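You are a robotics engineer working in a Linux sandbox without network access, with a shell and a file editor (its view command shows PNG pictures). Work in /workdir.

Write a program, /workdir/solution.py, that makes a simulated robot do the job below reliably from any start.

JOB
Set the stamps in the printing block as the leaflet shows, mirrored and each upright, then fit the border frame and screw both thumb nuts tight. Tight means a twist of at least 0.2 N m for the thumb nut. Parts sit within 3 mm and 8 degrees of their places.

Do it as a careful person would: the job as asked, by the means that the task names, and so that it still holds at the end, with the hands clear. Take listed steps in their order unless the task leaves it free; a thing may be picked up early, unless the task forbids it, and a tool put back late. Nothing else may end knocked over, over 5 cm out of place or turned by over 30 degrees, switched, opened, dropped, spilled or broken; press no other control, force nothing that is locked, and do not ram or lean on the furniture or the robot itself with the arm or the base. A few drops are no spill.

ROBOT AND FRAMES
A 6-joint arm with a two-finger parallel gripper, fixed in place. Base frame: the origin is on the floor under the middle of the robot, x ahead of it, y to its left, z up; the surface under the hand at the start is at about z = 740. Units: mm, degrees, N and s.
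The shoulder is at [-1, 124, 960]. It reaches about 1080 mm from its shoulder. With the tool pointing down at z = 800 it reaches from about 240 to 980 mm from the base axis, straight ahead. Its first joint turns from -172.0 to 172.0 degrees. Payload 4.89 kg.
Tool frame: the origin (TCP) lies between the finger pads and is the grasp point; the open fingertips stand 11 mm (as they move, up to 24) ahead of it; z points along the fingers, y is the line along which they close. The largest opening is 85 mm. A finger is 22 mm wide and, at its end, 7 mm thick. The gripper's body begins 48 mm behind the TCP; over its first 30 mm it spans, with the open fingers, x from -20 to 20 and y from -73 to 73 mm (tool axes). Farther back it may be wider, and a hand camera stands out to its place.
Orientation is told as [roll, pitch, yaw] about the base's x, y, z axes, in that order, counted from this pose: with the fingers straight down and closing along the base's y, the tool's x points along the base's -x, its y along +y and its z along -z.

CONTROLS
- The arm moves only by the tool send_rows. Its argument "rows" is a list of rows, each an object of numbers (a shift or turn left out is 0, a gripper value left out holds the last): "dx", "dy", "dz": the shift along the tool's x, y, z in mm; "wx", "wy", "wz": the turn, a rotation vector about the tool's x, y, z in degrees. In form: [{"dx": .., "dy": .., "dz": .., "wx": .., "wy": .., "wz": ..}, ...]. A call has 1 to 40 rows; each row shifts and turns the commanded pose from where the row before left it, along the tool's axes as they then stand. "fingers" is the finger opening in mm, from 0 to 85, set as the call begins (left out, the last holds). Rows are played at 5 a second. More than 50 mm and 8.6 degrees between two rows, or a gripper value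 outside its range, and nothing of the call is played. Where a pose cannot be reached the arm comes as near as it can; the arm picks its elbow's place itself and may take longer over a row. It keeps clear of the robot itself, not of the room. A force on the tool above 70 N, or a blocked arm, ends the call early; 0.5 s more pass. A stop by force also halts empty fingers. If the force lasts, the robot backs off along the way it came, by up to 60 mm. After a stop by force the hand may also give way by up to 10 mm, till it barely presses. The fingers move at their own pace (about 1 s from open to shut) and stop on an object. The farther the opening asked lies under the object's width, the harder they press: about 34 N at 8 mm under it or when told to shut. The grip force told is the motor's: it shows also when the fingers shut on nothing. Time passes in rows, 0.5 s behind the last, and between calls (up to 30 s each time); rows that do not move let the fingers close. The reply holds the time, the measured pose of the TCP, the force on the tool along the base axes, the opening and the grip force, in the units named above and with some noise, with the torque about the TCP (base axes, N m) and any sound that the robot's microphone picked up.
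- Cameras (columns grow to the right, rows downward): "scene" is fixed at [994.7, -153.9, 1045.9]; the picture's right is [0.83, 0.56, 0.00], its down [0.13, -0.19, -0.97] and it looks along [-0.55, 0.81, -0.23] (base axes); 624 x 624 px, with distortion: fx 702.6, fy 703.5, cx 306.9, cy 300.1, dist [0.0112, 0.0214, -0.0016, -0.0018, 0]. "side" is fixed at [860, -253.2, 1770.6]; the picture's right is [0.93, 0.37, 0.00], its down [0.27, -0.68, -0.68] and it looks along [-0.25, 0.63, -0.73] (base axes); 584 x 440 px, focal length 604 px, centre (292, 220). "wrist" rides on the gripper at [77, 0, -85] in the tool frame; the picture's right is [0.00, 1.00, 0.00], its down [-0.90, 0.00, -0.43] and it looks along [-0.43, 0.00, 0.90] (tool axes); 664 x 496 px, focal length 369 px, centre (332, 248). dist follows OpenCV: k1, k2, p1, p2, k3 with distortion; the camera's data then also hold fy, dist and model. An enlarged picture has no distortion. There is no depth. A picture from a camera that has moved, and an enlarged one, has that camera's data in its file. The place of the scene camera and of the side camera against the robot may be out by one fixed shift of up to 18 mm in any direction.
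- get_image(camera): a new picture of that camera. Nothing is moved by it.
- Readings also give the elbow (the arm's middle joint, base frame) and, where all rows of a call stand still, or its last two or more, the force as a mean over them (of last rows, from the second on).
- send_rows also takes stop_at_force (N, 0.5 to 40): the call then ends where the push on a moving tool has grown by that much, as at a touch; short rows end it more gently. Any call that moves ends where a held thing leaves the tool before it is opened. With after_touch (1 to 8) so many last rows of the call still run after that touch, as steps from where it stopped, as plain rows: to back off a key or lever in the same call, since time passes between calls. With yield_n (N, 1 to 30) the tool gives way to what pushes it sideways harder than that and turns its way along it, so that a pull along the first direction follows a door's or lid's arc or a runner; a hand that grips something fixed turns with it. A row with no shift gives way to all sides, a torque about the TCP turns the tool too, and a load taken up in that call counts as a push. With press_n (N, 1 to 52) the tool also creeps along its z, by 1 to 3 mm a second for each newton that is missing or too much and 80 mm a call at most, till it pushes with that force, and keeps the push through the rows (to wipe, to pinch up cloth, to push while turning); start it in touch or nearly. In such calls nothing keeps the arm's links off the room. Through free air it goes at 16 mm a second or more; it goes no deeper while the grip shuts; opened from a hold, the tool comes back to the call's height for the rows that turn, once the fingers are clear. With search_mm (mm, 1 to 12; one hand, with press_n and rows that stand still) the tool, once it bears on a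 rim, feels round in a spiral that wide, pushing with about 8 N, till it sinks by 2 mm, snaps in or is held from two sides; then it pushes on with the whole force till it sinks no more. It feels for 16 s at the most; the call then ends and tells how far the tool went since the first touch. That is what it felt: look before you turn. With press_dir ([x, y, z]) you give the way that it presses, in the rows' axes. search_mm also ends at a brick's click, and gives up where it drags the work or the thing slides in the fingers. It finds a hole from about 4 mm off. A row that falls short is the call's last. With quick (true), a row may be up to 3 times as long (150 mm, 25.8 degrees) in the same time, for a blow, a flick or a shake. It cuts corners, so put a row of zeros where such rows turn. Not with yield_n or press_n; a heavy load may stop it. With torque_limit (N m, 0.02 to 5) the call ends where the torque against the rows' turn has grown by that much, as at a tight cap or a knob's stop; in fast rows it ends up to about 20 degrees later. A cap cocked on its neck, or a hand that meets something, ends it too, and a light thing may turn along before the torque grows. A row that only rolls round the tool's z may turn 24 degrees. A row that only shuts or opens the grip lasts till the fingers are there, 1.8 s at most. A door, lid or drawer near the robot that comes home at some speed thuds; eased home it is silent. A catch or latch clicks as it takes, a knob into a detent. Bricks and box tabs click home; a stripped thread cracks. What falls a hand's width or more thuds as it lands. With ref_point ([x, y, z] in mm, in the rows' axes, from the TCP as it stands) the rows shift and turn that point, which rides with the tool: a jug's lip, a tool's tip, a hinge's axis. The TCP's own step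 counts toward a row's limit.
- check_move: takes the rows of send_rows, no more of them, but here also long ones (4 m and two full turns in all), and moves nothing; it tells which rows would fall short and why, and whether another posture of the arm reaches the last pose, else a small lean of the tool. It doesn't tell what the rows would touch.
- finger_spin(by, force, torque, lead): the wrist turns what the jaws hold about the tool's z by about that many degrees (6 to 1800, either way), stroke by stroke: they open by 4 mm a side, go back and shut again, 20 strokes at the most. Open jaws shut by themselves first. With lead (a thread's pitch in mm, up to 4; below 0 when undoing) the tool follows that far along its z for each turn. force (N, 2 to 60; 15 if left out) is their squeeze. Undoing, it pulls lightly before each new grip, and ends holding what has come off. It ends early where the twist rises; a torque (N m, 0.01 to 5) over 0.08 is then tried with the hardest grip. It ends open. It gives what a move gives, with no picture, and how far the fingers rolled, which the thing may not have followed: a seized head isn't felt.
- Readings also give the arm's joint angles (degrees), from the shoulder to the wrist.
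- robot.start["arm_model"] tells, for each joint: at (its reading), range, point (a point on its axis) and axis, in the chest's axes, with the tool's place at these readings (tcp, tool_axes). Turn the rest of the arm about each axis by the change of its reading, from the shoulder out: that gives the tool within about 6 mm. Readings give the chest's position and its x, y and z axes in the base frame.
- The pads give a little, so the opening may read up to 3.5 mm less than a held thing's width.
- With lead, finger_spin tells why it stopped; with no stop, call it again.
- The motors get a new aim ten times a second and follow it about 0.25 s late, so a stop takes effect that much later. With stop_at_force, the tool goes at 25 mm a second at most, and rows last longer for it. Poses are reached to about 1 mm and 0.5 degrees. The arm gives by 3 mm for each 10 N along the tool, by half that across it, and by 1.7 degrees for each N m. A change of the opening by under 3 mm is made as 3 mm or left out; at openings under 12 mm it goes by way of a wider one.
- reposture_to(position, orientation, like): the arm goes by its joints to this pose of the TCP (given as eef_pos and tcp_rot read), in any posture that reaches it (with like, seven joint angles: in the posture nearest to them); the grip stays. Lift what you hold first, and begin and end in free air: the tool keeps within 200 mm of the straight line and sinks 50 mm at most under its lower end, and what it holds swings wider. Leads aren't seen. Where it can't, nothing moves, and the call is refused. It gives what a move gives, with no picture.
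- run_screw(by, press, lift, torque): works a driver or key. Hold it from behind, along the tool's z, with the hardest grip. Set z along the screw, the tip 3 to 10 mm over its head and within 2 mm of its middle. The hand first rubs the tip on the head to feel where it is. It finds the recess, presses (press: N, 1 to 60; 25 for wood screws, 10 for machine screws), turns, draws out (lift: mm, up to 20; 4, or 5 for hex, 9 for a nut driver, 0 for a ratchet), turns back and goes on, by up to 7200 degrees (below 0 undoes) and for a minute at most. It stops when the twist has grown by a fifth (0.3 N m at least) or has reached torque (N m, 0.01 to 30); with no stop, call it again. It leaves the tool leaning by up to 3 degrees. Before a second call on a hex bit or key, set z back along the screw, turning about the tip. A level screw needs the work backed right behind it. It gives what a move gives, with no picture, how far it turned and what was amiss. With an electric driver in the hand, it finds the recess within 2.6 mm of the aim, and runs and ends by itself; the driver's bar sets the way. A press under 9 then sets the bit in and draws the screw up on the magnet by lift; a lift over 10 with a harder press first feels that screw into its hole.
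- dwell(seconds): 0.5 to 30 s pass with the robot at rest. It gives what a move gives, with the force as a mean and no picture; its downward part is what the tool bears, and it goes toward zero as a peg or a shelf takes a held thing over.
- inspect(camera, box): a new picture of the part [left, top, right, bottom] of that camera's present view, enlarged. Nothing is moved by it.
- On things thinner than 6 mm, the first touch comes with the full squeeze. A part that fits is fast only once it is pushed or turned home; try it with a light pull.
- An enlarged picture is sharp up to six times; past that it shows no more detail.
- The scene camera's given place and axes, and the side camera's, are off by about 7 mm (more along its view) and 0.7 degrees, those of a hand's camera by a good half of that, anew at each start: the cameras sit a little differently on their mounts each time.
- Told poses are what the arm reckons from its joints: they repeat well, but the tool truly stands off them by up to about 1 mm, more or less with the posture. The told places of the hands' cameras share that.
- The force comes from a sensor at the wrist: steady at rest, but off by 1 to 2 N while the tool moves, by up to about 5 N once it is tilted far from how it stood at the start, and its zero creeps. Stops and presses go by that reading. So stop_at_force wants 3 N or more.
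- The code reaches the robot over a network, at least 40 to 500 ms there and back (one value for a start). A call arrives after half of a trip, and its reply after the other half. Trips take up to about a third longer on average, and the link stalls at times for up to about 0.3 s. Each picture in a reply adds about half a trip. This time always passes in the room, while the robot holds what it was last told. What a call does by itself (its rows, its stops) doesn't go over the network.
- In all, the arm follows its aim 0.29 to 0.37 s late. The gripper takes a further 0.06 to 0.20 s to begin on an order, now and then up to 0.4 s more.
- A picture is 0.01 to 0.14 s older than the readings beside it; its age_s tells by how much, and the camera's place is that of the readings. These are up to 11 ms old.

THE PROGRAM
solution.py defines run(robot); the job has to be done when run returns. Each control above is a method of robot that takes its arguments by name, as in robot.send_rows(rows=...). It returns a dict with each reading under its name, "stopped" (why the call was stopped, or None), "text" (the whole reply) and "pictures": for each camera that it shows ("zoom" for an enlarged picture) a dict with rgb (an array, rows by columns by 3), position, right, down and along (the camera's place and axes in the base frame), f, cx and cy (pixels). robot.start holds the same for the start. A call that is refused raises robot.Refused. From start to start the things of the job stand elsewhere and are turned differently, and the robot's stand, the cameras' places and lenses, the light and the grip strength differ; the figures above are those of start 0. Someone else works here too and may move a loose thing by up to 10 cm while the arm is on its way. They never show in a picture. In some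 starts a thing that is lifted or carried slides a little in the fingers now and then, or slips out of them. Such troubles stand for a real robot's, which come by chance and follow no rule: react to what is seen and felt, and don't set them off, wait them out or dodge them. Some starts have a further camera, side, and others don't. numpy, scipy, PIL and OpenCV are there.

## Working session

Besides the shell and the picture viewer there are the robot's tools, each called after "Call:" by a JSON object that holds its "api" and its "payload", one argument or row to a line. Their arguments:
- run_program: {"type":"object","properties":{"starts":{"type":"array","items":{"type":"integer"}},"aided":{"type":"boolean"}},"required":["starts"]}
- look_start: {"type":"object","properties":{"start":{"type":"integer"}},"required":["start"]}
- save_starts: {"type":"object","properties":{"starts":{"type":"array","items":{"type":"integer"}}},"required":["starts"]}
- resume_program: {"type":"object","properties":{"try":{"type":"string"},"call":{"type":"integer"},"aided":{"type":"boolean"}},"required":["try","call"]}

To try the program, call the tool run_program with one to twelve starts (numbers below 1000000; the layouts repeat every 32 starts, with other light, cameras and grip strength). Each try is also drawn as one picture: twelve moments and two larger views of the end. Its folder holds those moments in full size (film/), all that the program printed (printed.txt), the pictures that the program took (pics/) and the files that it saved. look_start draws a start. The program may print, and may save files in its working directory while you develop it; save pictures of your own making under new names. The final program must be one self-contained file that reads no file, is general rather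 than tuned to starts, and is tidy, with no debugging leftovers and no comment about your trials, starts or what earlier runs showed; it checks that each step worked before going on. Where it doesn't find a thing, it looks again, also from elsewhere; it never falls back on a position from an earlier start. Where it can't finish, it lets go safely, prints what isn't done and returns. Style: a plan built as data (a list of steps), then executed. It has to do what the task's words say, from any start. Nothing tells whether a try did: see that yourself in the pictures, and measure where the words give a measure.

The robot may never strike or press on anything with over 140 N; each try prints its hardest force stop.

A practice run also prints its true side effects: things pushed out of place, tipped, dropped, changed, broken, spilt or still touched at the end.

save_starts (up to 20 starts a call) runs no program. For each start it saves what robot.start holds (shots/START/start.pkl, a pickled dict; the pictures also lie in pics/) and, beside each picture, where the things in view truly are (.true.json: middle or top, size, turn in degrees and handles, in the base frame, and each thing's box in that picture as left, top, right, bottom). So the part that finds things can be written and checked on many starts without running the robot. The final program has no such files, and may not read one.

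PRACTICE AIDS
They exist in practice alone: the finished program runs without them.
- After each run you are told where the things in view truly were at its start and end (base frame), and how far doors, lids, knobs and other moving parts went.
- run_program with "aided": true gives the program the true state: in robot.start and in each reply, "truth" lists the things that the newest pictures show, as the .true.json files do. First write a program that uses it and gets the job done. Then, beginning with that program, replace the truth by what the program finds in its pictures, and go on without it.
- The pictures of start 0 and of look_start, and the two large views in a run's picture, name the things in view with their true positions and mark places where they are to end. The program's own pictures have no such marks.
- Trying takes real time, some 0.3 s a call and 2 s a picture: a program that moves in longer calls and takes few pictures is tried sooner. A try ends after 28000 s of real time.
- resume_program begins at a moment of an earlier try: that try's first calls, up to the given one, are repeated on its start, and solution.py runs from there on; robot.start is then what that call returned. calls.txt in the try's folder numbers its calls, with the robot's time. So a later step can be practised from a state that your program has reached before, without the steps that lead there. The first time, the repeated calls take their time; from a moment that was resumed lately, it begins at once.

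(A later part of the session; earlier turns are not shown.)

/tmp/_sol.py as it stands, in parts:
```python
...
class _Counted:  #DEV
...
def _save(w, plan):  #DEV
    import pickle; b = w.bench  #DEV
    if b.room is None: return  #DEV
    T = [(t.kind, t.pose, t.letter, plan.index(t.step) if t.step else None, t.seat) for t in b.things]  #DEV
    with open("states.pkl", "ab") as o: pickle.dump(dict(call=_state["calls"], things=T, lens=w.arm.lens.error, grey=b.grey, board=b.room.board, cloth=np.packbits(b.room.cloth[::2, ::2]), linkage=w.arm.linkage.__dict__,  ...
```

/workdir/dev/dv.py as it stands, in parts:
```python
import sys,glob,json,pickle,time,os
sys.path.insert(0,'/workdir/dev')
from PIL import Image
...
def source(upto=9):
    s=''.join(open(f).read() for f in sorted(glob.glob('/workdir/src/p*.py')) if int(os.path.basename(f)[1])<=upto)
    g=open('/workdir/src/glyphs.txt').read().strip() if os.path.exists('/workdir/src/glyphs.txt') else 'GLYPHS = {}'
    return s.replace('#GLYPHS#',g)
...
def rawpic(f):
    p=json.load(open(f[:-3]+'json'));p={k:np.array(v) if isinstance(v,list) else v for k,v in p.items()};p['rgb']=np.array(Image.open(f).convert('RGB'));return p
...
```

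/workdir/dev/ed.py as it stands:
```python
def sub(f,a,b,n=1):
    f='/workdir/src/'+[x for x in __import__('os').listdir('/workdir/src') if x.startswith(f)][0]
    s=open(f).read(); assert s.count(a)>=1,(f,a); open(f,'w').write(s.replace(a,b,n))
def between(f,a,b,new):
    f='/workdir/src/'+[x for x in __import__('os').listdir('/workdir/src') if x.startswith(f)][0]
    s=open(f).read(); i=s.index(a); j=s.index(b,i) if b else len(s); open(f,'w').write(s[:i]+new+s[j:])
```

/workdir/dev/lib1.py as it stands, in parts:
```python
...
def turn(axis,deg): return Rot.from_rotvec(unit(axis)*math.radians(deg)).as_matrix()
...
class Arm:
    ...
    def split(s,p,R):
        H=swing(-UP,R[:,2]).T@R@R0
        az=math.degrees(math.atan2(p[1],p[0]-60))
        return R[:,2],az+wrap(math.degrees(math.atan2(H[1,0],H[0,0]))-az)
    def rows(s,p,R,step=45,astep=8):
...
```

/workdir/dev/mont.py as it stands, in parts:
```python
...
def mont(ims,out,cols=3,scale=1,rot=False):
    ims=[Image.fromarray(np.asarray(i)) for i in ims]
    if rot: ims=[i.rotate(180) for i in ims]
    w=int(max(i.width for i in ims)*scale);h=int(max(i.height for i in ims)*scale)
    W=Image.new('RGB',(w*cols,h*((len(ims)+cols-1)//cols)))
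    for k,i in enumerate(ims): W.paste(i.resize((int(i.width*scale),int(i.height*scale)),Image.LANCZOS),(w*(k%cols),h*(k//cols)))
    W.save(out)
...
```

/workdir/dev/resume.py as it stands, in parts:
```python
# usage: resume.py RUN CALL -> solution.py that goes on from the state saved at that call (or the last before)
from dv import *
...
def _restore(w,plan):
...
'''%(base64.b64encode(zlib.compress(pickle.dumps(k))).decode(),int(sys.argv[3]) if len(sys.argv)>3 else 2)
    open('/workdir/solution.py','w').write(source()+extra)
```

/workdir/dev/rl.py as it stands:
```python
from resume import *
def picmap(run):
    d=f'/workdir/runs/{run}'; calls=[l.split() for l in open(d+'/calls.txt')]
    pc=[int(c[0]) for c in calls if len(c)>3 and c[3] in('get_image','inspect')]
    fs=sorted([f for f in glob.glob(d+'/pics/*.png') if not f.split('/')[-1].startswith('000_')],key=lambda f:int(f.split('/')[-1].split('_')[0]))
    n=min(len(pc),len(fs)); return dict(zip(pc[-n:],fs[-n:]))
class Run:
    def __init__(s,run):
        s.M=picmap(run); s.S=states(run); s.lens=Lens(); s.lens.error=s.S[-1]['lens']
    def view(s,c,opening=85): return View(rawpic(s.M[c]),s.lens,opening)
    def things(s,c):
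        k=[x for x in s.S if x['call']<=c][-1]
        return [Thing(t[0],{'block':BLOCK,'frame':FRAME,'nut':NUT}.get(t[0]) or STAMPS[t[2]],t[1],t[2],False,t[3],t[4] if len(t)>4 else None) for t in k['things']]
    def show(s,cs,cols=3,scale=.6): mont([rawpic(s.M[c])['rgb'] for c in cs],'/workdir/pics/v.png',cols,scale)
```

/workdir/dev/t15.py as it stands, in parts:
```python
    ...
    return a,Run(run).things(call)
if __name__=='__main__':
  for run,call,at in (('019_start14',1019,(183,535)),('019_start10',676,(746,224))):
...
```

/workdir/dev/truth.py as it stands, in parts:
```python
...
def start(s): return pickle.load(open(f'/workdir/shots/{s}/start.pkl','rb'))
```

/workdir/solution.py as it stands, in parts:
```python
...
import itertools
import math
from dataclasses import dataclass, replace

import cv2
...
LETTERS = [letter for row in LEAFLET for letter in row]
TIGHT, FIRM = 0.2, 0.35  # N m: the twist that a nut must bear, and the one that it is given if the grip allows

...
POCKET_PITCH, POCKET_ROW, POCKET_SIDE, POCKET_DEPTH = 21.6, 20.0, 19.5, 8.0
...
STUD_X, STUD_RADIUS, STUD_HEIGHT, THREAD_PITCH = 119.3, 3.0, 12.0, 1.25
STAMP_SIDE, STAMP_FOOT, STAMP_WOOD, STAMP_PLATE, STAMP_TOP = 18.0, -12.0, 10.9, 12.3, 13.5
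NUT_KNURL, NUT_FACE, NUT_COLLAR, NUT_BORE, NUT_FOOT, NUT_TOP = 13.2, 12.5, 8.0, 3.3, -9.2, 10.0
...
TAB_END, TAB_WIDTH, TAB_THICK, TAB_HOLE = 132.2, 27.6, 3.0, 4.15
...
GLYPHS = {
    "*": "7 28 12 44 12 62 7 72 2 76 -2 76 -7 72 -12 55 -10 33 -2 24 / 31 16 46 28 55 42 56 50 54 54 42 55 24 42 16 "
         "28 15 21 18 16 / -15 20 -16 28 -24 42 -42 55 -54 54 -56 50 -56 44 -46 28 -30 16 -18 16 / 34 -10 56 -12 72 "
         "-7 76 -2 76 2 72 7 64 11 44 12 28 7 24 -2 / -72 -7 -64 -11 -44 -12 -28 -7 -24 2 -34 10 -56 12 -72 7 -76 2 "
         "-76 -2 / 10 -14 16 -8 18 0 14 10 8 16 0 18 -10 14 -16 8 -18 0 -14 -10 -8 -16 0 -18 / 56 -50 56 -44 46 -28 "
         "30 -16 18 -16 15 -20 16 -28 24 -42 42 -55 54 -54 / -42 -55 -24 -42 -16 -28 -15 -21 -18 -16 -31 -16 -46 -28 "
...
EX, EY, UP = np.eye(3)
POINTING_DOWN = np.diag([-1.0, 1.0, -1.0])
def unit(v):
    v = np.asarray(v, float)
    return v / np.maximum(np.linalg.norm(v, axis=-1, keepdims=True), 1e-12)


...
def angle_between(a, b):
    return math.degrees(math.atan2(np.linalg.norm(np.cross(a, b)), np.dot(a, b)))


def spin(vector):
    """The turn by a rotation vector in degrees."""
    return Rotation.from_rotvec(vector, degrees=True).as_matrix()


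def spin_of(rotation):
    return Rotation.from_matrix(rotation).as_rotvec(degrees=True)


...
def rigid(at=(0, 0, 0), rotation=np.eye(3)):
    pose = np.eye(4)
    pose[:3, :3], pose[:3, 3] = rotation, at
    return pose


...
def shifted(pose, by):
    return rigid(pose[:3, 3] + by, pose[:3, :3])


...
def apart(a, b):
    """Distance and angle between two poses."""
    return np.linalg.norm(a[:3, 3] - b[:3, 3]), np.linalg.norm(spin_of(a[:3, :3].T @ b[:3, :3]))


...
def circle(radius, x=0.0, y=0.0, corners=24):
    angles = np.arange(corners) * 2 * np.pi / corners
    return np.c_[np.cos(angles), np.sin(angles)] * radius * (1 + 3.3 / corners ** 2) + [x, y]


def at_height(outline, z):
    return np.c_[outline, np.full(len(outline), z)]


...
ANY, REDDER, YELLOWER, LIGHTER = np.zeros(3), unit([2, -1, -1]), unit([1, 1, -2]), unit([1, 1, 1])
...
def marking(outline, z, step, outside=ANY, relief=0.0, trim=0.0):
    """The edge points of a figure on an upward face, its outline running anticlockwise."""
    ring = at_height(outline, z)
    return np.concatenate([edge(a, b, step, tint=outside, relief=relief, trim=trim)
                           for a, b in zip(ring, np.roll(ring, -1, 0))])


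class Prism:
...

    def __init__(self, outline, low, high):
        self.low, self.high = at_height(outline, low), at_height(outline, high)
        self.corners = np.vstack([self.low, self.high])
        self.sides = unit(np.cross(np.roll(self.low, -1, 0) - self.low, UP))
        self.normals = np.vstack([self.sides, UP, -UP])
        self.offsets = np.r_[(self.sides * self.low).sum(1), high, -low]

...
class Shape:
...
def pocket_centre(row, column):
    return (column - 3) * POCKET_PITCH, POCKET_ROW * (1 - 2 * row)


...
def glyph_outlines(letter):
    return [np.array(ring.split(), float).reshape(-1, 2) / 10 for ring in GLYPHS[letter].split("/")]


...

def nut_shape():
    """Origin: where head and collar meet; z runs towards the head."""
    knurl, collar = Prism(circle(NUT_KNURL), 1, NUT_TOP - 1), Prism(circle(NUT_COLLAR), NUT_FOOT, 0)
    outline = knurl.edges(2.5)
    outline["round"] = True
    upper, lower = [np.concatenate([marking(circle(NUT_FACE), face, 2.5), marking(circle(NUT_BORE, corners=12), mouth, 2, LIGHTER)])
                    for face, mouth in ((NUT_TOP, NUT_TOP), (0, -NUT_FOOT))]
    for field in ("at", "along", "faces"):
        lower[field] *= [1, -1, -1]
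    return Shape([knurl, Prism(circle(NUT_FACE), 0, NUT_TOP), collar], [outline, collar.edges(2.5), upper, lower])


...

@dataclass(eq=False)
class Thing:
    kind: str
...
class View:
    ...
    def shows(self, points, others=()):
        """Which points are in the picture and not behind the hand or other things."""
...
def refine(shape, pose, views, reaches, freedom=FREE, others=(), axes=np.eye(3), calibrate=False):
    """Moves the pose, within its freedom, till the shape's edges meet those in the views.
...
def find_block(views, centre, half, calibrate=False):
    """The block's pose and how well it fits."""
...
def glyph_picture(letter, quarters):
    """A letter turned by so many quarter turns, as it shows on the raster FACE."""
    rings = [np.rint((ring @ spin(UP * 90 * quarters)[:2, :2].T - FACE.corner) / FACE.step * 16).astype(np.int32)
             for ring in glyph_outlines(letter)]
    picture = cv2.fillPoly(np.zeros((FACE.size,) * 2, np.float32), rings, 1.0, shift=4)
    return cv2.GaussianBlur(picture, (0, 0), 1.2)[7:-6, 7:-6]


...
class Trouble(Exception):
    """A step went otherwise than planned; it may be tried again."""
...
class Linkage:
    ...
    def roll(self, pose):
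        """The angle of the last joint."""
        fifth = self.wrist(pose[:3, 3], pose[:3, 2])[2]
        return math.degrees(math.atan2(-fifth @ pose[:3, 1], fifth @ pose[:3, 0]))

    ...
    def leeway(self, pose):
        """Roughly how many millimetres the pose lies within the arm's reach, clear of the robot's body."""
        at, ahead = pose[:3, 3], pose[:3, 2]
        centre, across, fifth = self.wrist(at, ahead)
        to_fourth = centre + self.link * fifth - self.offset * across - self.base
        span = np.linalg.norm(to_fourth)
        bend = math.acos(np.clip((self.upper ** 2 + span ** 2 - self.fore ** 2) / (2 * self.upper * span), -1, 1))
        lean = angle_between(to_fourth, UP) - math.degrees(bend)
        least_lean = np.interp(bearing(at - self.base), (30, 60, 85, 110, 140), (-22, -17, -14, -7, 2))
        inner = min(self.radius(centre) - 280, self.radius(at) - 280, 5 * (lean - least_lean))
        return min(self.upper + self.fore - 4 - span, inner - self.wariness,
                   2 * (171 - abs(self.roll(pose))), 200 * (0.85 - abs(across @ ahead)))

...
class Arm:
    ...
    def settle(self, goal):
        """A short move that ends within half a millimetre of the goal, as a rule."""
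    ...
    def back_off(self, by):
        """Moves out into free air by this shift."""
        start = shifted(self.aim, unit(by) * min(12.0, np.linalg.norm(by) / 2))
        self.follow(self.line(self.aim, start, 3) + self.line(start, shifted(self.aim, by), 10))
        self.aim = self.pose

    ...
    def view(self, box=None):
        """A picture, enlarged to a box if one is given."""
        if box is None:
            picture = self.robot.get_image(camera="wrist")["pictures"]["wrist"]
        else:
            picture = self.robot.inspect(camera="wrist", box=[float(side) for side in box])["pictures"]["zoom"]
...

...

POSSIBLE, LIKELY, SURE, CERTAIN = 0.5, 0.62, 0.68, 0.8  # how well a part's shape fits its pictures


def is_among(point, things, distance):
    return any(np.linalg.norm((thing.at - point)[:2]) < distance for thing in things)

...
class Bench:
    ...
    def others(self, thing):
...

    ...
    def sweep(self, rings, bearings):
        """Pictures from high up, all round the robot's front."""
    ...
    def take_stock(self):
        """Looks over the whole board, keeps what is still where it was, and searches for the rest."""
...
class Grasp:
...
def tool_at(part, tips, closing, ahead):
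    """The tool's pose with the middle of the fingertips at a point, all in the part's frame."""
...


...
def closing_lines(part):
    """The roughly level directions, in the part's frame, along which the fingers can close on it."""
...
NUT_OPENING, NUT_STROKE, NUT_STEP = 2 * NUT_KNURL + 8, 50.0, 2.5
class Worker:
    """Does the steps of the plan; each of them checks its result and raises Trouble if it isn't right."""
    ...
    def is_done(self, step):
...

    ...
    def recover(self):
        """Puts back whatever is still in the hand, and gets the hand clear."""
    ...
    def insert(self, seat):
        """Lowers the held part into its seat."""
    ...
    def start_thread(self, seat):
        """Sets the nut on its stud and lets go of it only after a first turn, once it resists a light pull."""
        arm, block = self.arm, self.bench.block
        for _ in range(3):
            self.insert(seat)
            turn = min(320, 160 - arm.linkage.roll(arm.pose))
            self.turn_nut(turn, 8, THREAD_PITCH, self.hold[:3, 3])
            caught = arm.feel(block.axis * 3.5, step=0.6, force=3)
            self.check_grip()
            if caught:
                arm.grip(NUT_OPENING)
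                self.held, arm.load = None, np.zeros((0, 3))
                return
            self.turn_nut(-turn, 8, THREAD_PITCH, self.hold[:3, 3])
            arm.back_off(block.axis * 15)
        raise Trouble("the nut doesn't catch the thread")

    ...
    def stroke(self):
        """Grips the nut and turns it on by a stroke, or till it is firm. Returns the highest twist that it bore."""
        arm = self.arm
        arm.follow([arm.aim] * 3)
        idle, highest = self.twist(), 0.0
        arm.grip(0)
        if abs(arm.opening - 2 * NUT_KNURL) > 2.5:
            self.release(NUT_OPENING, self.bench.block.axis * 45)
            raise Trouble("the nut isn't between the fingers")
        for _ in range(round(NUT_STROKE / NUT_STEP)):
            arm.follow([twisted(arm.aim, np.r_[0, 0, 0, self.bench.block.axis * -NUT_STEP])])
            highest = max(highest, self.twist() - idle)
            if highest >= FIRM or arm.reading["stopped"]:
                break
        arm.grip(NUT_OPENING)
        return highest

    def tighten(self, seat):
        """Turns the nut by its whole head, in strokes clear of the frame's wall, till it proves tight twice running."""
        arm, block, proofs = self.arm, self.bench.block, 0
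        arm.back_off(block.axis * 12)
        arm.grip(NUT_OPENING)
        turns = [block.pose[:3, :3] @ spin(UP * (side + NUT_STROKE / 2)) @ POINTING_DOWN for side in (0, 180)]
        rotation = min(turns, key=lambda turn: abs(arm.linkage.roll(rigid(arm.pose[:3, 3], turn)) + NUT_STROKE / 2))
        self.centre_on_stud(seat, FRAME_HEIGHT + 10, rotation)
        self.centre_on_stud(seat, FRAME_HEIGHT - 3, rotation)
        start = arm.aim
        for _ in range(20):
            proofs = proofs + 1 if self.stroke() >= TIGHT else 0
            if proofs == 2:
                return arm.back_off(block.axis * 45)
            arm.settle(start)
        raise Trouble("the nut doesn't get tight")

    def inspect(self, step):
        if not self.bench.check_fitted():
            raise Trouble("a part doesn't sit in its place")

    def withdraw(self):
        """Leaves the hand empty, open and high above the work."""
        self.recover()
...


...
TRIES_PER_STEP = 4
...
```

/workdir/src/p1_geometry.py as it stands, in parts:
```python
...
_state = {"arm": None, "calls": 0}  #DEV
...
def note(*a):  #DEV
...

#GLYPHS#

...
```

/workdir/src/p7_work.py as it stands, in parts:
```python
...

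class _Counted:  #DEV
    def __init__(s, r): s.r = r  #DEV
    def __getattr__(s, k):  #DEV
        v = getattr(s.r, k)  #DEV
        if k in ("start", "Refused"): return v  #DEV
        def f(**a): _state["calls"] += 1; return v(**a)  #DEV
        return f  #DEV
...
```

```bash
cd /workdir; grep -E "twist|variant|spin|STEP|TROUBLE|sits nut|started" runs/023_start7/log.txt | cut -c1-170
```

```text
965s #0 STEP screw the left thumb nut tight
1009s #27 started 272.52 None [0.5, -2.0, -4.4] 26.50
1080s #35 spin None 890.00 40.70 [0.16, 0.12, -0.01] 149.30
1145s #38 spin None 900.00 40.30 [0.15, 0.04, -0.01] 148.74
1187s #70 twist 0.05 idle -0.00 [4, 3, 3, 4, 4, 3, 4, 4, 5, 4, 3, 4, 4, 3, 3, 3, 3, 4, 3, 3] 26.90 [3.1, 0.0, -1.5] None
1220s #94 twist 0.09 idle 0.02 [-2, 0, 0, 0, 1, 0, 1, 1, 2, 3, 2, 1, 1, 3, 3, 4, -4, 9, 6, 5] 26.90 [3.6, 1.7, -1.8] None
1255s #119 twist 0.26 idle -0.00 [14, 18, 21, 21, 22, 16, 18, 15, 15, 14, 12, 7, 6, -2, 15, 22, 26, 20, 17, 19] 26.90 [-0.1, -1.6, -0.7] None
1288s #143 twist 0.26 idle -0.00 [6, 2, 9, 15, 23, 21, 21, 21, 18, 14, 15, 15, 11, 8, 1, 13, 18, 26, 22, 22] 26.90 [-0.8, -1.5, -0.1] None
1326s #172 variant 3 2.50 [12, 9, 1, 7, 14, 25, 20, 19, 20, 16, 15, 15, 12, 8, 8, 2, 12, 20, 26, 22]
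1352s #196 variant 1 2.50 [13, 11, 11, 5, 13, 23, 32, 25, 25, 23, 20, 15, 16, 12, 10, 4, 9, 19, 29, 30]
1377s #220 variant 1 2.50 [16, 13, 10, 6, 4, 15, 28, 30, 26, 18, 20, 21, 15, 9, 11, 10, 4, 14, 24, 31]
1407s #244 variant 2 2.50 [17, 13, 12, 6, 2, 11, 20, 28, 24, 22, 20, 18, 17, 13, 9, 7, 2, 8, 17, 25]
1425s #260 variant 1 4 [16, 13, 7, 12, 28, 27, 23, 19, 16, 12, 5, 17]
1435s #264 variant limit 0.25 base -0.00 19.09 stopped in row 16: the torque grew by the amount asked; the commanded pose is now the measured one
1449s #271 variant limit 0.30 base 0.03 20.79 stopped in row 18: the torque grew by the amount asked; the commanded pose is now the measured one
1465s #276 variant limit 0.35 base 0.03 49.29 None
1484s #283 variant limit 0.40 base 0.03 49.49 None
1502s #290 variant limit 0.45 base 0.02 49.49 None
1517s #302 sits nut None 0.93 [ 0.5 -0.1  1.1 -0.4 -0.1 -0.4]
1517s #302 STEP screw the right thumb nut tight
1567s #332 started 309.44 None [-1.6, 1.8, -4.9] 26.00
1637s #339 spin None 890.00 40.30 [0.15, -0.04, 0.02] 149.28
1703s #343 spin None 900.00 40.30 [0.15, -0.03, 0.02] 149.45
1744s #374 twist 0.05 idle 0.01 [4, 4, 3, 4, 4, 4, 4, -2, 4, 3, 3, 4, 4, 5, 3, 3, 4, 3, 2, 4] 26.90 [-0.2, -1.1, -2.1] None
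1782s #401 twist 0.22 idle 0.02 [1, 0, 1, 8, 0, 7, 11, 12, 20, 14, 20, 18, 17, 22, 20, 22, 13, 14, 10, 13] 26.90 [-0.9, -1.5, -2.2] None
1819s #428 twist 0.21 idle 0.02 [14, 17, 21, 15, 18, 14, 14, 12, 9, 7, 6, 2, 9, 18, 21, 19, 16, 17, 14, 14] 26.90 [0.5, -0.8, -2.0] None
1830s #437 sits nut None 0.90 [ 0.2 -0.2 -0.1  0.3 -0.6  0.4]
1830s #437 STEP check the finished block
1836s #444 sits nut None 0.00 [ 0.  0.  0. -0. -0.  0.]
1843s #450 sits nut None 0.94 [ 0.5  0.2  0.9 -0.6 -0.2 -0.9]
1843s #450 sits nut None 0.76 [-0.1 -0.4  0.  -0.4  1.   0.3]
```

```bash
cd /workdir
cat > /tmp/e.py <<'EOF'
import sys; sys.path.insert(0,'/workdir/dev')
from ed import *
sub('p7','self.bench.block.axis * -NUT_STEP])] * 3)','self.bench.block.axis * -NUT_STEP])])')
sub('p1','TIGHT, FIRM = 0.2, 0.3  #','TIGHT, FIRM = 0.2, 0.35  #')
EOF
python3 /tmp/e.py
cat > dev/final.py <<'EOF'
import sys,re,ast,collections; sys.path.insert(0,'/workdir/dev')
import glob,os
s=''.join(open(f).read() for f in sorted(glob.glob('/workdir/src/p*.py'))).replace('#GLYPHS#',open('/workdir/src/glyphs.txt').read().strip())
s='\n'.join(l for l in s.split('\n') if '#DEV' not in l)
s=re.sub(r'\n{4,}','\n\n\n',s).rstrip()+'\n'
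open('/workdir/solution.py','w').write(s)
tree=ast.parse(s); uses=collections.Counter()
for n in ast.walk(tree):
    if isinstance(n,ast.Name) and isinstance(n.ctx,ast.Load): uses[n.id]+=1
    if isinstance(n,ast.Attribute) and isinstance(n.ctx,ast.Load): uses[n.attr]+=1
import builtins
defined=set(dir(builtins))
for n in ast.walk(tree):
    names=[]
    if isinstance(n,(ast.FunctionDef,ast.ClassDef)): names=[n.name]
    if isinstance(n,ast.Name) and isinstance(n.ctx,ast.Store): names=[n.id]
    if isinstance(n,ast.Attribute) and isinstance(n.ctx,ast.Store): names=[n.attr]
    if isinstance(n,ast.alias): names=[n.asname or n.name]
    if isinstance(n,ast.arg): names=[n.arg]
    if isinstance(n,ast.ExceptHandler) and n.name: names=[n.name]
    for x in names:
        defined.add(x)
        if not uses[x] and x not in('_','run','__init__'): print('unused',x,getattr(n,'lineno',''))
for n in ast.walk(tree):
    if isinstance(n,ast.Name) and n.id not in defined: print('undefined',n.id,n.lineno)
    if isinstance(n,ast.FunctionDef):
        st={m.id for m in ast.walk(n) if isinstance(m,ast.Name) and isinstance(m.ctx,ast.Store)}|{a.arg for a in n.args.args}
        ld={m.id for m in ast.walk(n) if isinstance(m,ast.Name) and isinstance(m.ctx,ast.Load)}
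        if st-ld-{'_','self'}: print('unused local',n.name,st-ld-{'_','self'})
for i,l in enumerate(s.split('\n')):
    if len(l)>120: print('long',i+1,len(l),l)
exec(compile(s,'solution.py','exec'),{'__name__':'dv'} if False else sys.modules.setdefault('solution',type(sys)('solution')).__dict__)
print(len(s.split('\n')),'lines')
EOF
python3 dev/final.py
```

```text
unused local find_work {'step'}
unused local inspect {'step'}
long 293 121     return Shape([body], [wood[wood["at"][:, 2] < STAMP_WOOD - 0.01], marking(0.967 * outline, STAMP_PLATE, 2, trim=1.5),
long 294 129                           *[marking(ring, STAMP_TOP, 1.2, -REDDER, STAMP_TOP - STAMP_PLATE) for ring in glyph_outlines(letter)]])
long 302 132     upper, lower = [np.concatenate([marking(circle(NUT_FACE), face, 2.5), marking(circle(NUT_BORE, corners=12), mouth, 2, LIGHTER)])
long 583 135     return sorted((v for v in views if v.shows(point + at_height(circle(half, corners=6), 0)).all()), key=detail, reverse=True)[:count]
long 799 123                 scores.append([[inked * cv2.matchTemplate(red, glyph_picture(letter, quarters), cv2.TM_CCOEFF_NORMED).max()
long 889 121         middles = [centre, centre - 20 * fifth, fourth, fourth - self.offset * across / 2, fourth - self.offset * across]
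long 990 128                 rows.append(dict(zip(("dx", "dy", "dz", "wx", "wy", "wz"), map(float, [*step[:3, 3], *spin_of(step[:3, :3])]))))
long 1006 126             poses = [self.linkage.pose(start[:3, 3] * (1 - t) + end[:3, 3] * t, unit(start[:3, 2] * (1 - t) + end[:3, 2] * t),
long 1024 123             ways.append([self.aim, *[self.linkage.pose(hub, end[:3, 2], self.linkage.roll(end)) for end in ways[0]], goal])
long 1028 123                 stops = [shifted(pose, UP * (height - pose[2, 3] if 0 < k < len(way) - 1 else max(0, height - pose[2, 3])))
long 1109 123         turns = [self.aim[:3, :3]] + [lean @ spin(UP * yaw) @ POINTING_DOWN for lean in leans for yaw in range(0, 360, 15)]
long 1118 128                     choices.append((effort + 2 * angle_between(turn[:, 2], -UP) + apart(pose, rigid(rotation=wanted))[1], pose))
long 1187 125         for rings, bearings in ((((440, -3), (510, 23)), (85, 60, 35, 10)), (((500, 5),), (-70, -40, -10, 20, 50, 80, 110))):
long 1210 123         for turn, side, aside, height in ((0, 180, 100, 310), (0, 180, 190, 190), (60, 240, 80, 215), (115, 280, 150, 200),
long 1325 121         """Follows a small move of the block, by its own edges and by what is fitted to it. Tells whether it was seen."""
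long 1460 123     return [Grasp(tool_at(part, UP * (part.kind == "nut"), closing, -UP), opening, 0.0) for closing in closing_lines(part)]
long 1494 122         repeats = sum(distance < 12 and angle < 18 for distance, angle in (apart(tool, other) for other in self.failures))
long 1600 121         pose, share = refine(part.shape, part.pose, [view], (3, 2, 1.5, 1), (2, 2, 0.2, 0.2, 0.2, 3), bench.others(part))
long 1927 125     plan += [Step("check the stamps", Worker.inspect), Step("fit the border frame", Worker.fit_frame, "frame", seat=rigid())]
long 1928 121     plan += [Step(f"screw the {side} thumb nut tight", Worker.screw_nut, "nut", seat=rigid((x, 0, TAB_THICK - NUT_FOOT)))
1956 lines
```

```bash
cd /workdir; cat > /tmp/e.py <<'EOF'
import sys; sys.path.insert(0,'/workdir/dev')
from ed import *
between('p1','    return Shape([body], [wood[wood["at"]','def nut_shape','''    plate = marking(0.967 * outline, STAMP_PLATE, 2, trim=1.5)
    glyph = [marking(ring, STAMP_TOP, 1.2, -REDDER, STAMP_TOP - STAMP_PLATE) for ring in glyph_outlines(letter)]
    return Shape([body], [wood[wood["at"][:, 2] < STAMP_WOOD - 0.01], plate, *glyph])


''')
sub('p1','''    upper, lower = [np.concatenate([marking(circle(NUT_FACE), face, 2.5), marking(circle(NUT_BORE, corners=12), mouth, 2, LIGHTER)])
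''','''    upper, lower = [np.concatenate([marking(circle(NUT_FACE), face, 2.5),
                                    marking(circle(NUT_BORE, corners=12), mouth, 2, LIGHTER)])
''')
sub('p3','''    return sorted((v for v in views if v.shows(point + at_height(circle(half, corners=6), 0)).all()), key=detail, reverse=True)[:count]
''','''    around = point + at_height(circle(half, corners=6), 0)
    return sorted((view for view in views if view.shows(around).all()), key=detail, reverse=True)[:count]
''')
sub('p3','''                scores.append([[inked * cv2.matchTemplate(red, glyph_picture(letter, quarters), cv2.TM_CCOEFF_NORMED).max()
                                for quarters in range(4)] for letter in GLYPHS])
''','''                likeness = [[cv2.matchTemplate(red, glyph_picture(letter, quarters), cv2.TM_CCOEFF_NORMED).max()
                             for quarters in range(4)] for letter in GLYPHS]
                scores.append(inked * np.array(likeness))
''')
sub('p4','''        fourth = centre + self.link * fifth
        middles = [centre, centre - 20 * fifth, fourth, fourth - self.offset * across / 2, fourth - self.offset * across]
''','''        fourth, aside = centre + self.link * fifth, self.offset * across
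        middles = [centre, centre - 20 * fifth, fourth, fourth - aside / 2, fourth - aside]
''')
sub('p4','''                rows.append(dict(zip(("dx", "dy", "dz", "wx", "wy", "wz"), map(float, [*step[:3, 3], *spin_of(step[:3, :3])]))))
''','''                values = np.r_[step[:3, 3], spin_of(step[:3, :3])].tolist()
                rows.append(dict(zip(("dx", "dy", "dz", "wx", "wy", "wz"), values)))
''')
sub('p4','''            poses = [self.linkage.pose(start[:3, 3] * (1 - t) + end[:3, 3] * t, unit(start[:3, 2] * (1 - t) + end[:3, 2] * t),
''','''            poses = [self.linkage.pose(start[:3, 3] * (1 - t) + end[:3, 3] * t,
                                       unit(start[:3, 2] * (1 - t) + end[:3, 2] * t),
''')
sub('p4','''            ways.append([self.aim, *[self.linkage.pose(hub, end[:3, 2], self.linkage.roll(end)) for end in ways[0]], goal])
''','''            at_hub = [self.linkage.pose(hub, end[:3, 2], self.linkage.roll(end)) for end in (self.aim, goal)]
            ways.append([self.aim, *at_hub, goal])
''')
sub('p4','''                stops = [shifted(pose, UP * (height - pose[2, 3] if 0 < k < len(way) - 1 else max(0, height - pose[2, 3])))
                         for k, pose in enumerate(way)]
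''','''                heights = [max(height, self.aim[2, 3]), *[height] * (len(way) - 2), max(height, goal[2, 3])]
                stops = [shifted(pose, UP * (z - pose[2, 3])) for pose, z in zip(way, heights)]
''')
sub('p4','''        turns = [self.aim[:3, :3]] + [lean @ spin(UP * yaw) @ POINTING_DOWN for lean in leans for yaw in range(0, 360, 15)]
''','''        turns = [self.aim[:3, :3]]
        turns += [lean @ spin(UP * yaw) @ POINTING_DOWN for lean in leans for yaw in range(0, 360, 15)]
''')
sub('p4','''                    choices.append((effort + 2 * angle_between(turn[:, 2], -UP) + apart(pose, rigid(rotation=wanted))[1], pose))
''','''                    effort += 2 * angle_between(turn[:, 2], -UP) + apart(pose, rigid(rotation=wanted))[1]
                    choices.append((effort, pose))
''')
sub('p5','''        for rings, bearings in ((((440, -3), (510, 23)), (85, 60, 35, 10)), (((500, 5),), (-70, -40, -10, 20, 50, 80, 110))):
            views += self.sweep(rings, bearings)
            pose, share = find_block(views, (350, 250), 800)
''','''        for rings, bearings in SWEEPS:
            views += self.sweep(rings, bearings)
            pose, share = find_block(views, *SEARCH_AREA)
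''')
sub('p5','''POSSIBLE, LIKELY, SURE, CERTAIN = 0.5, 0.62, 0.68, 0.8  # how well a part's shape fits its pictures
''','''POSSIBLE, LIKELY, SURE, CERTAIN = 0.5, 0.62, 0.68, 0.8  # how well a part's shape fits its pictures
SEARCH_AREA = (350, 250), 800  # the middle and half the side of a square round the arm's reach over the table
# The first look round and a wider second one: rings (radius, outward lean) and bearings of the hand.
SWEEPS = [([(440, -3), (510, 23)], (85, 60, 35, 10)), ([(500, 5)], (-70, -40, -10, 20, 50, 80, 110))]
''')
sub('p5','''        for turn, side, aside, height in ((0, 180, 100, 310), (0, 180, 190, 190), (60, 240, 80, 215), (115, 280, 150, 200),
                                          (-60, 120, 80, 215), (-115, 80, 150, 200)):
''','''        for turn, side, aside, height in ((0, 180, 100, 310), (0, 180, 190, 190), (60, 240, 80, 215),
                                          (115, 280, 150, 200), (-60, 120, 80, 215), (-115, 80, 150, 200)):
''')
sub('p5','"""Follows a small move of the block, by its own edges and by what is fitted to it. Tells whether it was seen."""','"""Follows a small move of the block, by its edges and what is fitted to it. Tells whether it was seen."""')
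sub('p6','''    return [Grasp(tool_at(part, UP * (part.kind == "nut"), closing, -UP), opening, 0.0) for closing in closing_lines(part)]
''','''    tips = UP * (1.0 if part.kind == "nut" else 0.0)
    return [Grasp(tool_at(part, tips, closing, -UP), opening, 0.0) for closing in closing_lines(part)]
''')
sub('p6','''        repeats = sum(distance < 12 and angle < 18 for distance, angle in (apart(tool, other) for other in self.failures))
''','''        gaps = [apart(tool, other) for other in self.failures]
        repeats = sum(distance < 12 and angle < 18 for distance, angle in gaps)
''')
sub('p7','''        pose, share = refine(part.shape, part.pose, [view], (3, 2, 1.5, 1), (2, 2, 0.2, 0.2, 0.2, 3), bench.others(part))
''','''        freedom = 2, 2, 0.2, 0.2, 0.2, 3
        pose, share = refine(part.shape, part.pose, [view], (3, 2, 1.5, 1), freedom, bench.others(part))
''')
sub('p7','''        arm, block, proofs = self.arm, self.bench.block, 0
''','''        arm, block = self.arm, self.bench.block
''')
between('p7','''        start = arm.aim
        for _ in range(20):''','    def inspect(self, step):','''        start, twists = arm.aim, [0.0]
        for _ in range(20):
            twists.append(self.stroke())
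            if min(twists[-2:]) >= TIGHT:
                print(f"The nut bears a twist of {twists[-1]:.2f} N m.")
                return arm.back_off(block.axis * 45)
            arm.settle(start)
        raise Trouble("the nut doesn't get tight")

''')
between('p7','@dataclass(eq=False)\nclass Step:','class _Counted:','''TRIES_PER_STEP = 8


@dataclass(eq=False)
class Step:
    name: str
    action: Callable
    kind: str = None
    letter: str = None
    seat: np.ndarray = None  # where its part is to end, in the block's frame


def make_plan():
    stamps = [Step(f"set the stamp {letter} in row {row + 1}, pocket {column + 1}", Worker.set_stamp, "stamp", letter,
                   rigid((*pocket_centre(row, column), -POCKET_DEPTH - STAMP_FOOT)))
              for row, letters in enumerate(LEAFLET) for column, letter in enumerate(letters)]
    nuts = [Step(f"screw the {side} thumb nut tight", Worker.screw_nut, "nut", seat=rigid((x, 0, TAB_THICK - NUT_FOOT)))
            for side, x in (("left", -STUD_X), ("right", STUD_X))]
    return [Step("find the block and the parts", Worker.find_work),
            *stamps,
            Step("check the stamps", Worker.inspect),
            Step("fit the border frame", Worker.fit_frame, "frame", seat=rigid()),
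            *nuts,
            Step("check the finished block", Worker.inspect)]


def execute(plan, worker):
    """Always works on the first open step. After trouble it frees the hand and looks over everything again."""
    tries, troubled = collections.Counter(), False
    while (step := next((step for step in plan if not worker.is_done(step)), None)) and tries[step] < TRIES_PER_STEP:
        try:
            if troubled:
                worker.recover()
                if worker.is_done(plan[0]):
                    worker.bench.take_stock()
                troubled = False
                continue
            note("STEP", step.name); _save(worker, plan)  #DEV
            tries[step] += 1
            step.action(worker, step)
            worker.finished.add(step)
        except Exception as trouble:  # a refused call or a fit without a solution is trouble like any other
            print(f"{step.name}: {trouble}")
            note("TROUBLE", trouble, "" if isinstance(trouble, Trouble) else __import__("traceback").format_exc())  #DEV
            tries[step] += troubled
            troubled = True


def run(robot):
    robot = _Counted(robot)  #DEV
    plan, worker = make_plan(), Worker(robot)
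    _state["arm"] = worker.arm  #DEV
    if "_restore" in globals(): _restore(worker, plan)  #DEV
    execute(plan, worker)
    worker.withdraw()
    undone = [step.name for step in plan if not worker.is_done(step)]
    print("Not done: " + "; ".join(undone) if undone else "All steps are done.")
    note("END cpu", _time.process_time())  #DEV


''')
sub('p1','import math\nfrom dataclasses','import math\nfrom collections.abc import Callable\nfrom dataclasses')
EOF
python3 /tmp/e.py; python3 dev/final.py; sed -n '1,45p' solution.py | cut -c1-130; grep -n -i -E "trial|start [0-9]|run 0|earlier|debug" solution.py; grep -n -B2 -A1 "^# ------" solution.py | head -60
```

```text
unused local find_work {'step'}
unused local inspect {'step'}
1982 lines
"""Set the stamps in the printing block, fit the border frame and tighten both thumb nuts.

Units are mm, degrees and N. A pose is a 4 x 4 matrix in the base frame. Everything is found
with the wrist camera, by fitting the known shapes of the parts to the edges in its pictures.
"""
import collections
import contextlib
import functools
import itertools
import math
from collections.abc import Callable
from dataclasses import dataclass, replace

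import cv2
import numpy as np
from scipy import ndimage
from scipy.spatial.transform import Rotation

# ---------------------------------------------------------------- the job and its parts

LEAFLET = ("ERA*UOY", "DETIVNI")  # rows seen from above, the block's yellow dot at bottom left
LETTERS = [letter for row in LEAFLET for letter in row]
TIGHT, FIRM = 0.2, 0.35  # N m: the twist that a nut must bear, and the one that it is given if the grip allows

BLOCK_SIZE = (280.0, 120.0, 14.0)
POCKET_PITCH, POCKET_ROW, POCKET_SIDE, POCKET_DEPTH = 21.6, 20.0, 19.5, 8.0
DOT_AT, DOT_RADIUS = (-119.2, -42.0), 8.2
STUD_X, STUD_RADIUS, STUD_HEIGHT, THREAD_PITCH = 119.3, 3.0, 12.0, 1.25
STAMP_SIDE, STAMP_FOOT, STAMP_WOOD, STAMP_PLATE, STAMP_TOP = 18.0, -12.0, 10.9, 12.3, 13.5
NUT_KNURL, NUT_FACE, NUT_COLLAR, NUT_BORE, NUT_FOOT, NUT_TOP = 13.2, 12.5, 8.0, 3.3, -9.2, 10.0
WALL_X, WALL_Y, WALL_THICK, WALL_HEIGHT, FRAME_HEIGHT = 89.0, 50.9, 10.0, 15.3, 16.4
TAB_END, TAB_WIDTH, TAB_THICK, TAB_HOLE = 132.2, 27.6, 3.0, 4.15
SYMMETRY = {"O": 180, "I": 180, "*": 90, "frame": 180, "nut": 15}  # turns that change nothing
BOARD_SIZE = (700.0, 330.0, 8.0)
TABLE_HEIGHT = 740.0

# Outlines of the mirrored letters: x y pairs in tenths of a millimetre, a slash between rings.
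GLYPHS = {
    "*": "7 28 12 44 12 62 7 72 2 76 -2 76 -7 72 -12 55 -10 33 -2 24 / 31 16 46 28 55 42 56 50 54 54 42 55 24 42 16 "
         "28 15 21 18 16 / -15 20 -16 28 -24 42 -42 55 -54 54 -56 50 -56 44 -46 28 -30 16 -18 16 / 34 -10 56 -12 72 "
         "-7 76 -2 76 2 72 7 64 11 44 12 28 7 24 -2 / -72 -7 -64 -11 -44 -12 -28 -7 -24 2 -34 10 -56 12 -72 7 -76 2 "
         "-76 -2 / 10 -14 16 -8 18 0 14 10 8 16 0 18 -10 14 -16 8 -18 0 -14 -10 -8 -16 0 -18 / 56 -50 56 -44 46 -28 "
         "30 -16 18 -16 15 -20 16 -28 24 -42 42 -55 54 -54 / -42 -55 -24 -42 -16 -28 -15 -21 -18 -16 -31 -16 -46 -28 "
         "-55 -42 -56 -50 -54 -54 / 2 -76 7 -72 12 -55 10 -33 2 -24 -7 -28 -12 -44 -12 -62 -7 -72 -2 -76",
    "A": "71 -58 62 -53 16 66 -15 66 -60 -50 -70 -56 -70 -66 -12 -66 -11 -56 -22 -53 -22 -46 -13 -24 32 -24 34 -26 "
757:        trial = replace(part, pose=refine(part.shape, part.pose, views, reaches, freedom, others)[0])
759:            read_stamp(trial, views, others)
760:        trial.pose, share = refine(trial.shape, trial.pose, views, (1.5, 1, 1), freedom, others)
761:        return trial, share + 0.1 * bool(trial.letter)
1404:        near, trial = facing_views(views, part.at, 5, 16), replace(part)
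1405:        share = settle_fit(trial, near, self.others(part)) if near else 0.0
1406:        return (share > POSSIBLE and trial.letter in (part.letter, None)) or self.study(part)
17-from scipy.spatial.transform import Rotation
18-
19:# ---------------------------------------------------------------- the job and its parts
20-
--
70-}
71-
72:# ---------------------------------------------------------------- geometry
73-
--
160-
161-
162:# ---------------------------------------------------------------- shapes
163-
--
353-
354-
355:# ---------------------------------------------------------------- fitting shapes to pictures
356-
--
503-
504-
505:# ---------------------------------------------------------------- finding things
506-
--
812-
813-
814:# ---------------------------------------------------------------- the room and the arm
815-
--
1134-
1135-
1136:# ---------------------------------------------------------------- what is known about the work
1137-
--
1430-                return
1431-
1432:# ---------------------------------------------------------------- choosing grasps
1433-
--
1581-        return best[1:]
1582-
1583:# ---------------------------------------------------------------- handling the parts
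1584-
--
1926-
1927-
1928:# ---------------------------------------------------------------- the plan
1929-
```

```bash
cd /workdir; sed -i 's/\btrial\b/refitted/g' src/p3_find.py src/p5_bench.py; python3 - <<'EOF'
import re
p='/workdir/dev/final.py'; s=open(p).read()
s=s.replace("s=re.sub(r'\\n{4,}'","s=re.sub(r'(\\n    [^\\n]*)\\n\\n# -----',r'\\1\\n\\n\\n# -----',s)\ns=re.sub(r'\\n{4,}'")
open(p,'w').write(s)
EOF
python3 dev/final.py; cat > dev/t18.py <<'EOF'
from rl import *
import re
R=Run('020_start10'); ims=[]
for l in open('/workdir/runs/020_start10/log.txt'):
    m=re.match(r'\d+s #(\d+) study stamp \S+ -> ([IO*]) ',l)
    if m:
        c=int(m[1]); cs=[k for k in R.M if c-6<k<=c][-3:]
        ims+=[rawpic(R.M[k])['rgb'][68:428,152:512] for k in cs]
mont(ims[:18],'/workdir/pics/v.png',6,.6)
for L,q in(('I',2),('O',2),('*',1),('N',2)): print(L,np.abs(glyph_picture(L,0)-glyph_picture(L,q)).sum()/glyph_picture(L,0).sum())
EOF
cd dev; python3 t18.py
```

```text
unused local find_work {'step'}
unused local inspect {'step'}
1984 lines
I 0.0
O 0.021375086
* 0.042464785
N 0.35670146
```

View /workdir/pics/v.png

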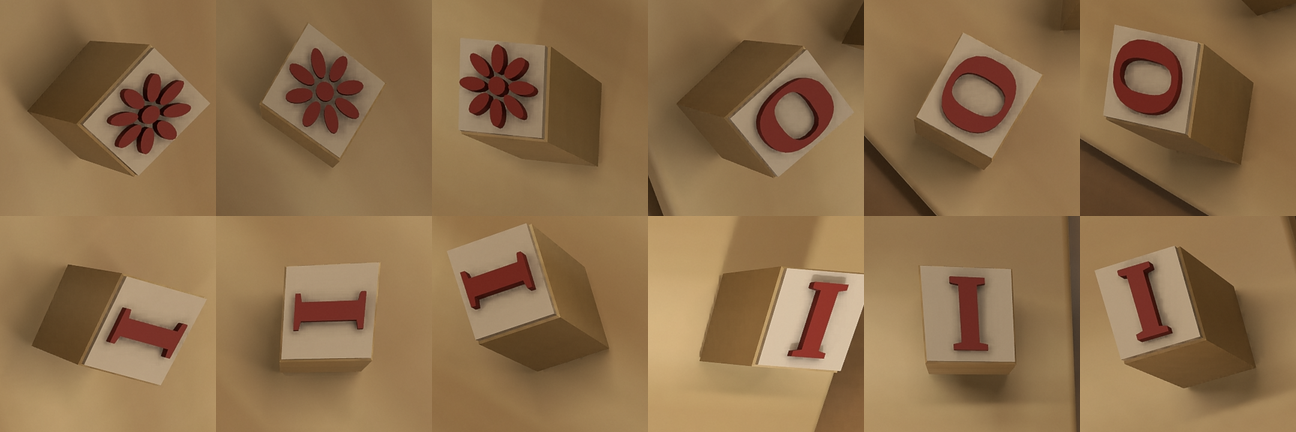

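```bash
cd /workdir; grep -c DEV solution.py; cp solution.py /workdir/dev/final_v1.py
```

```text
0
```

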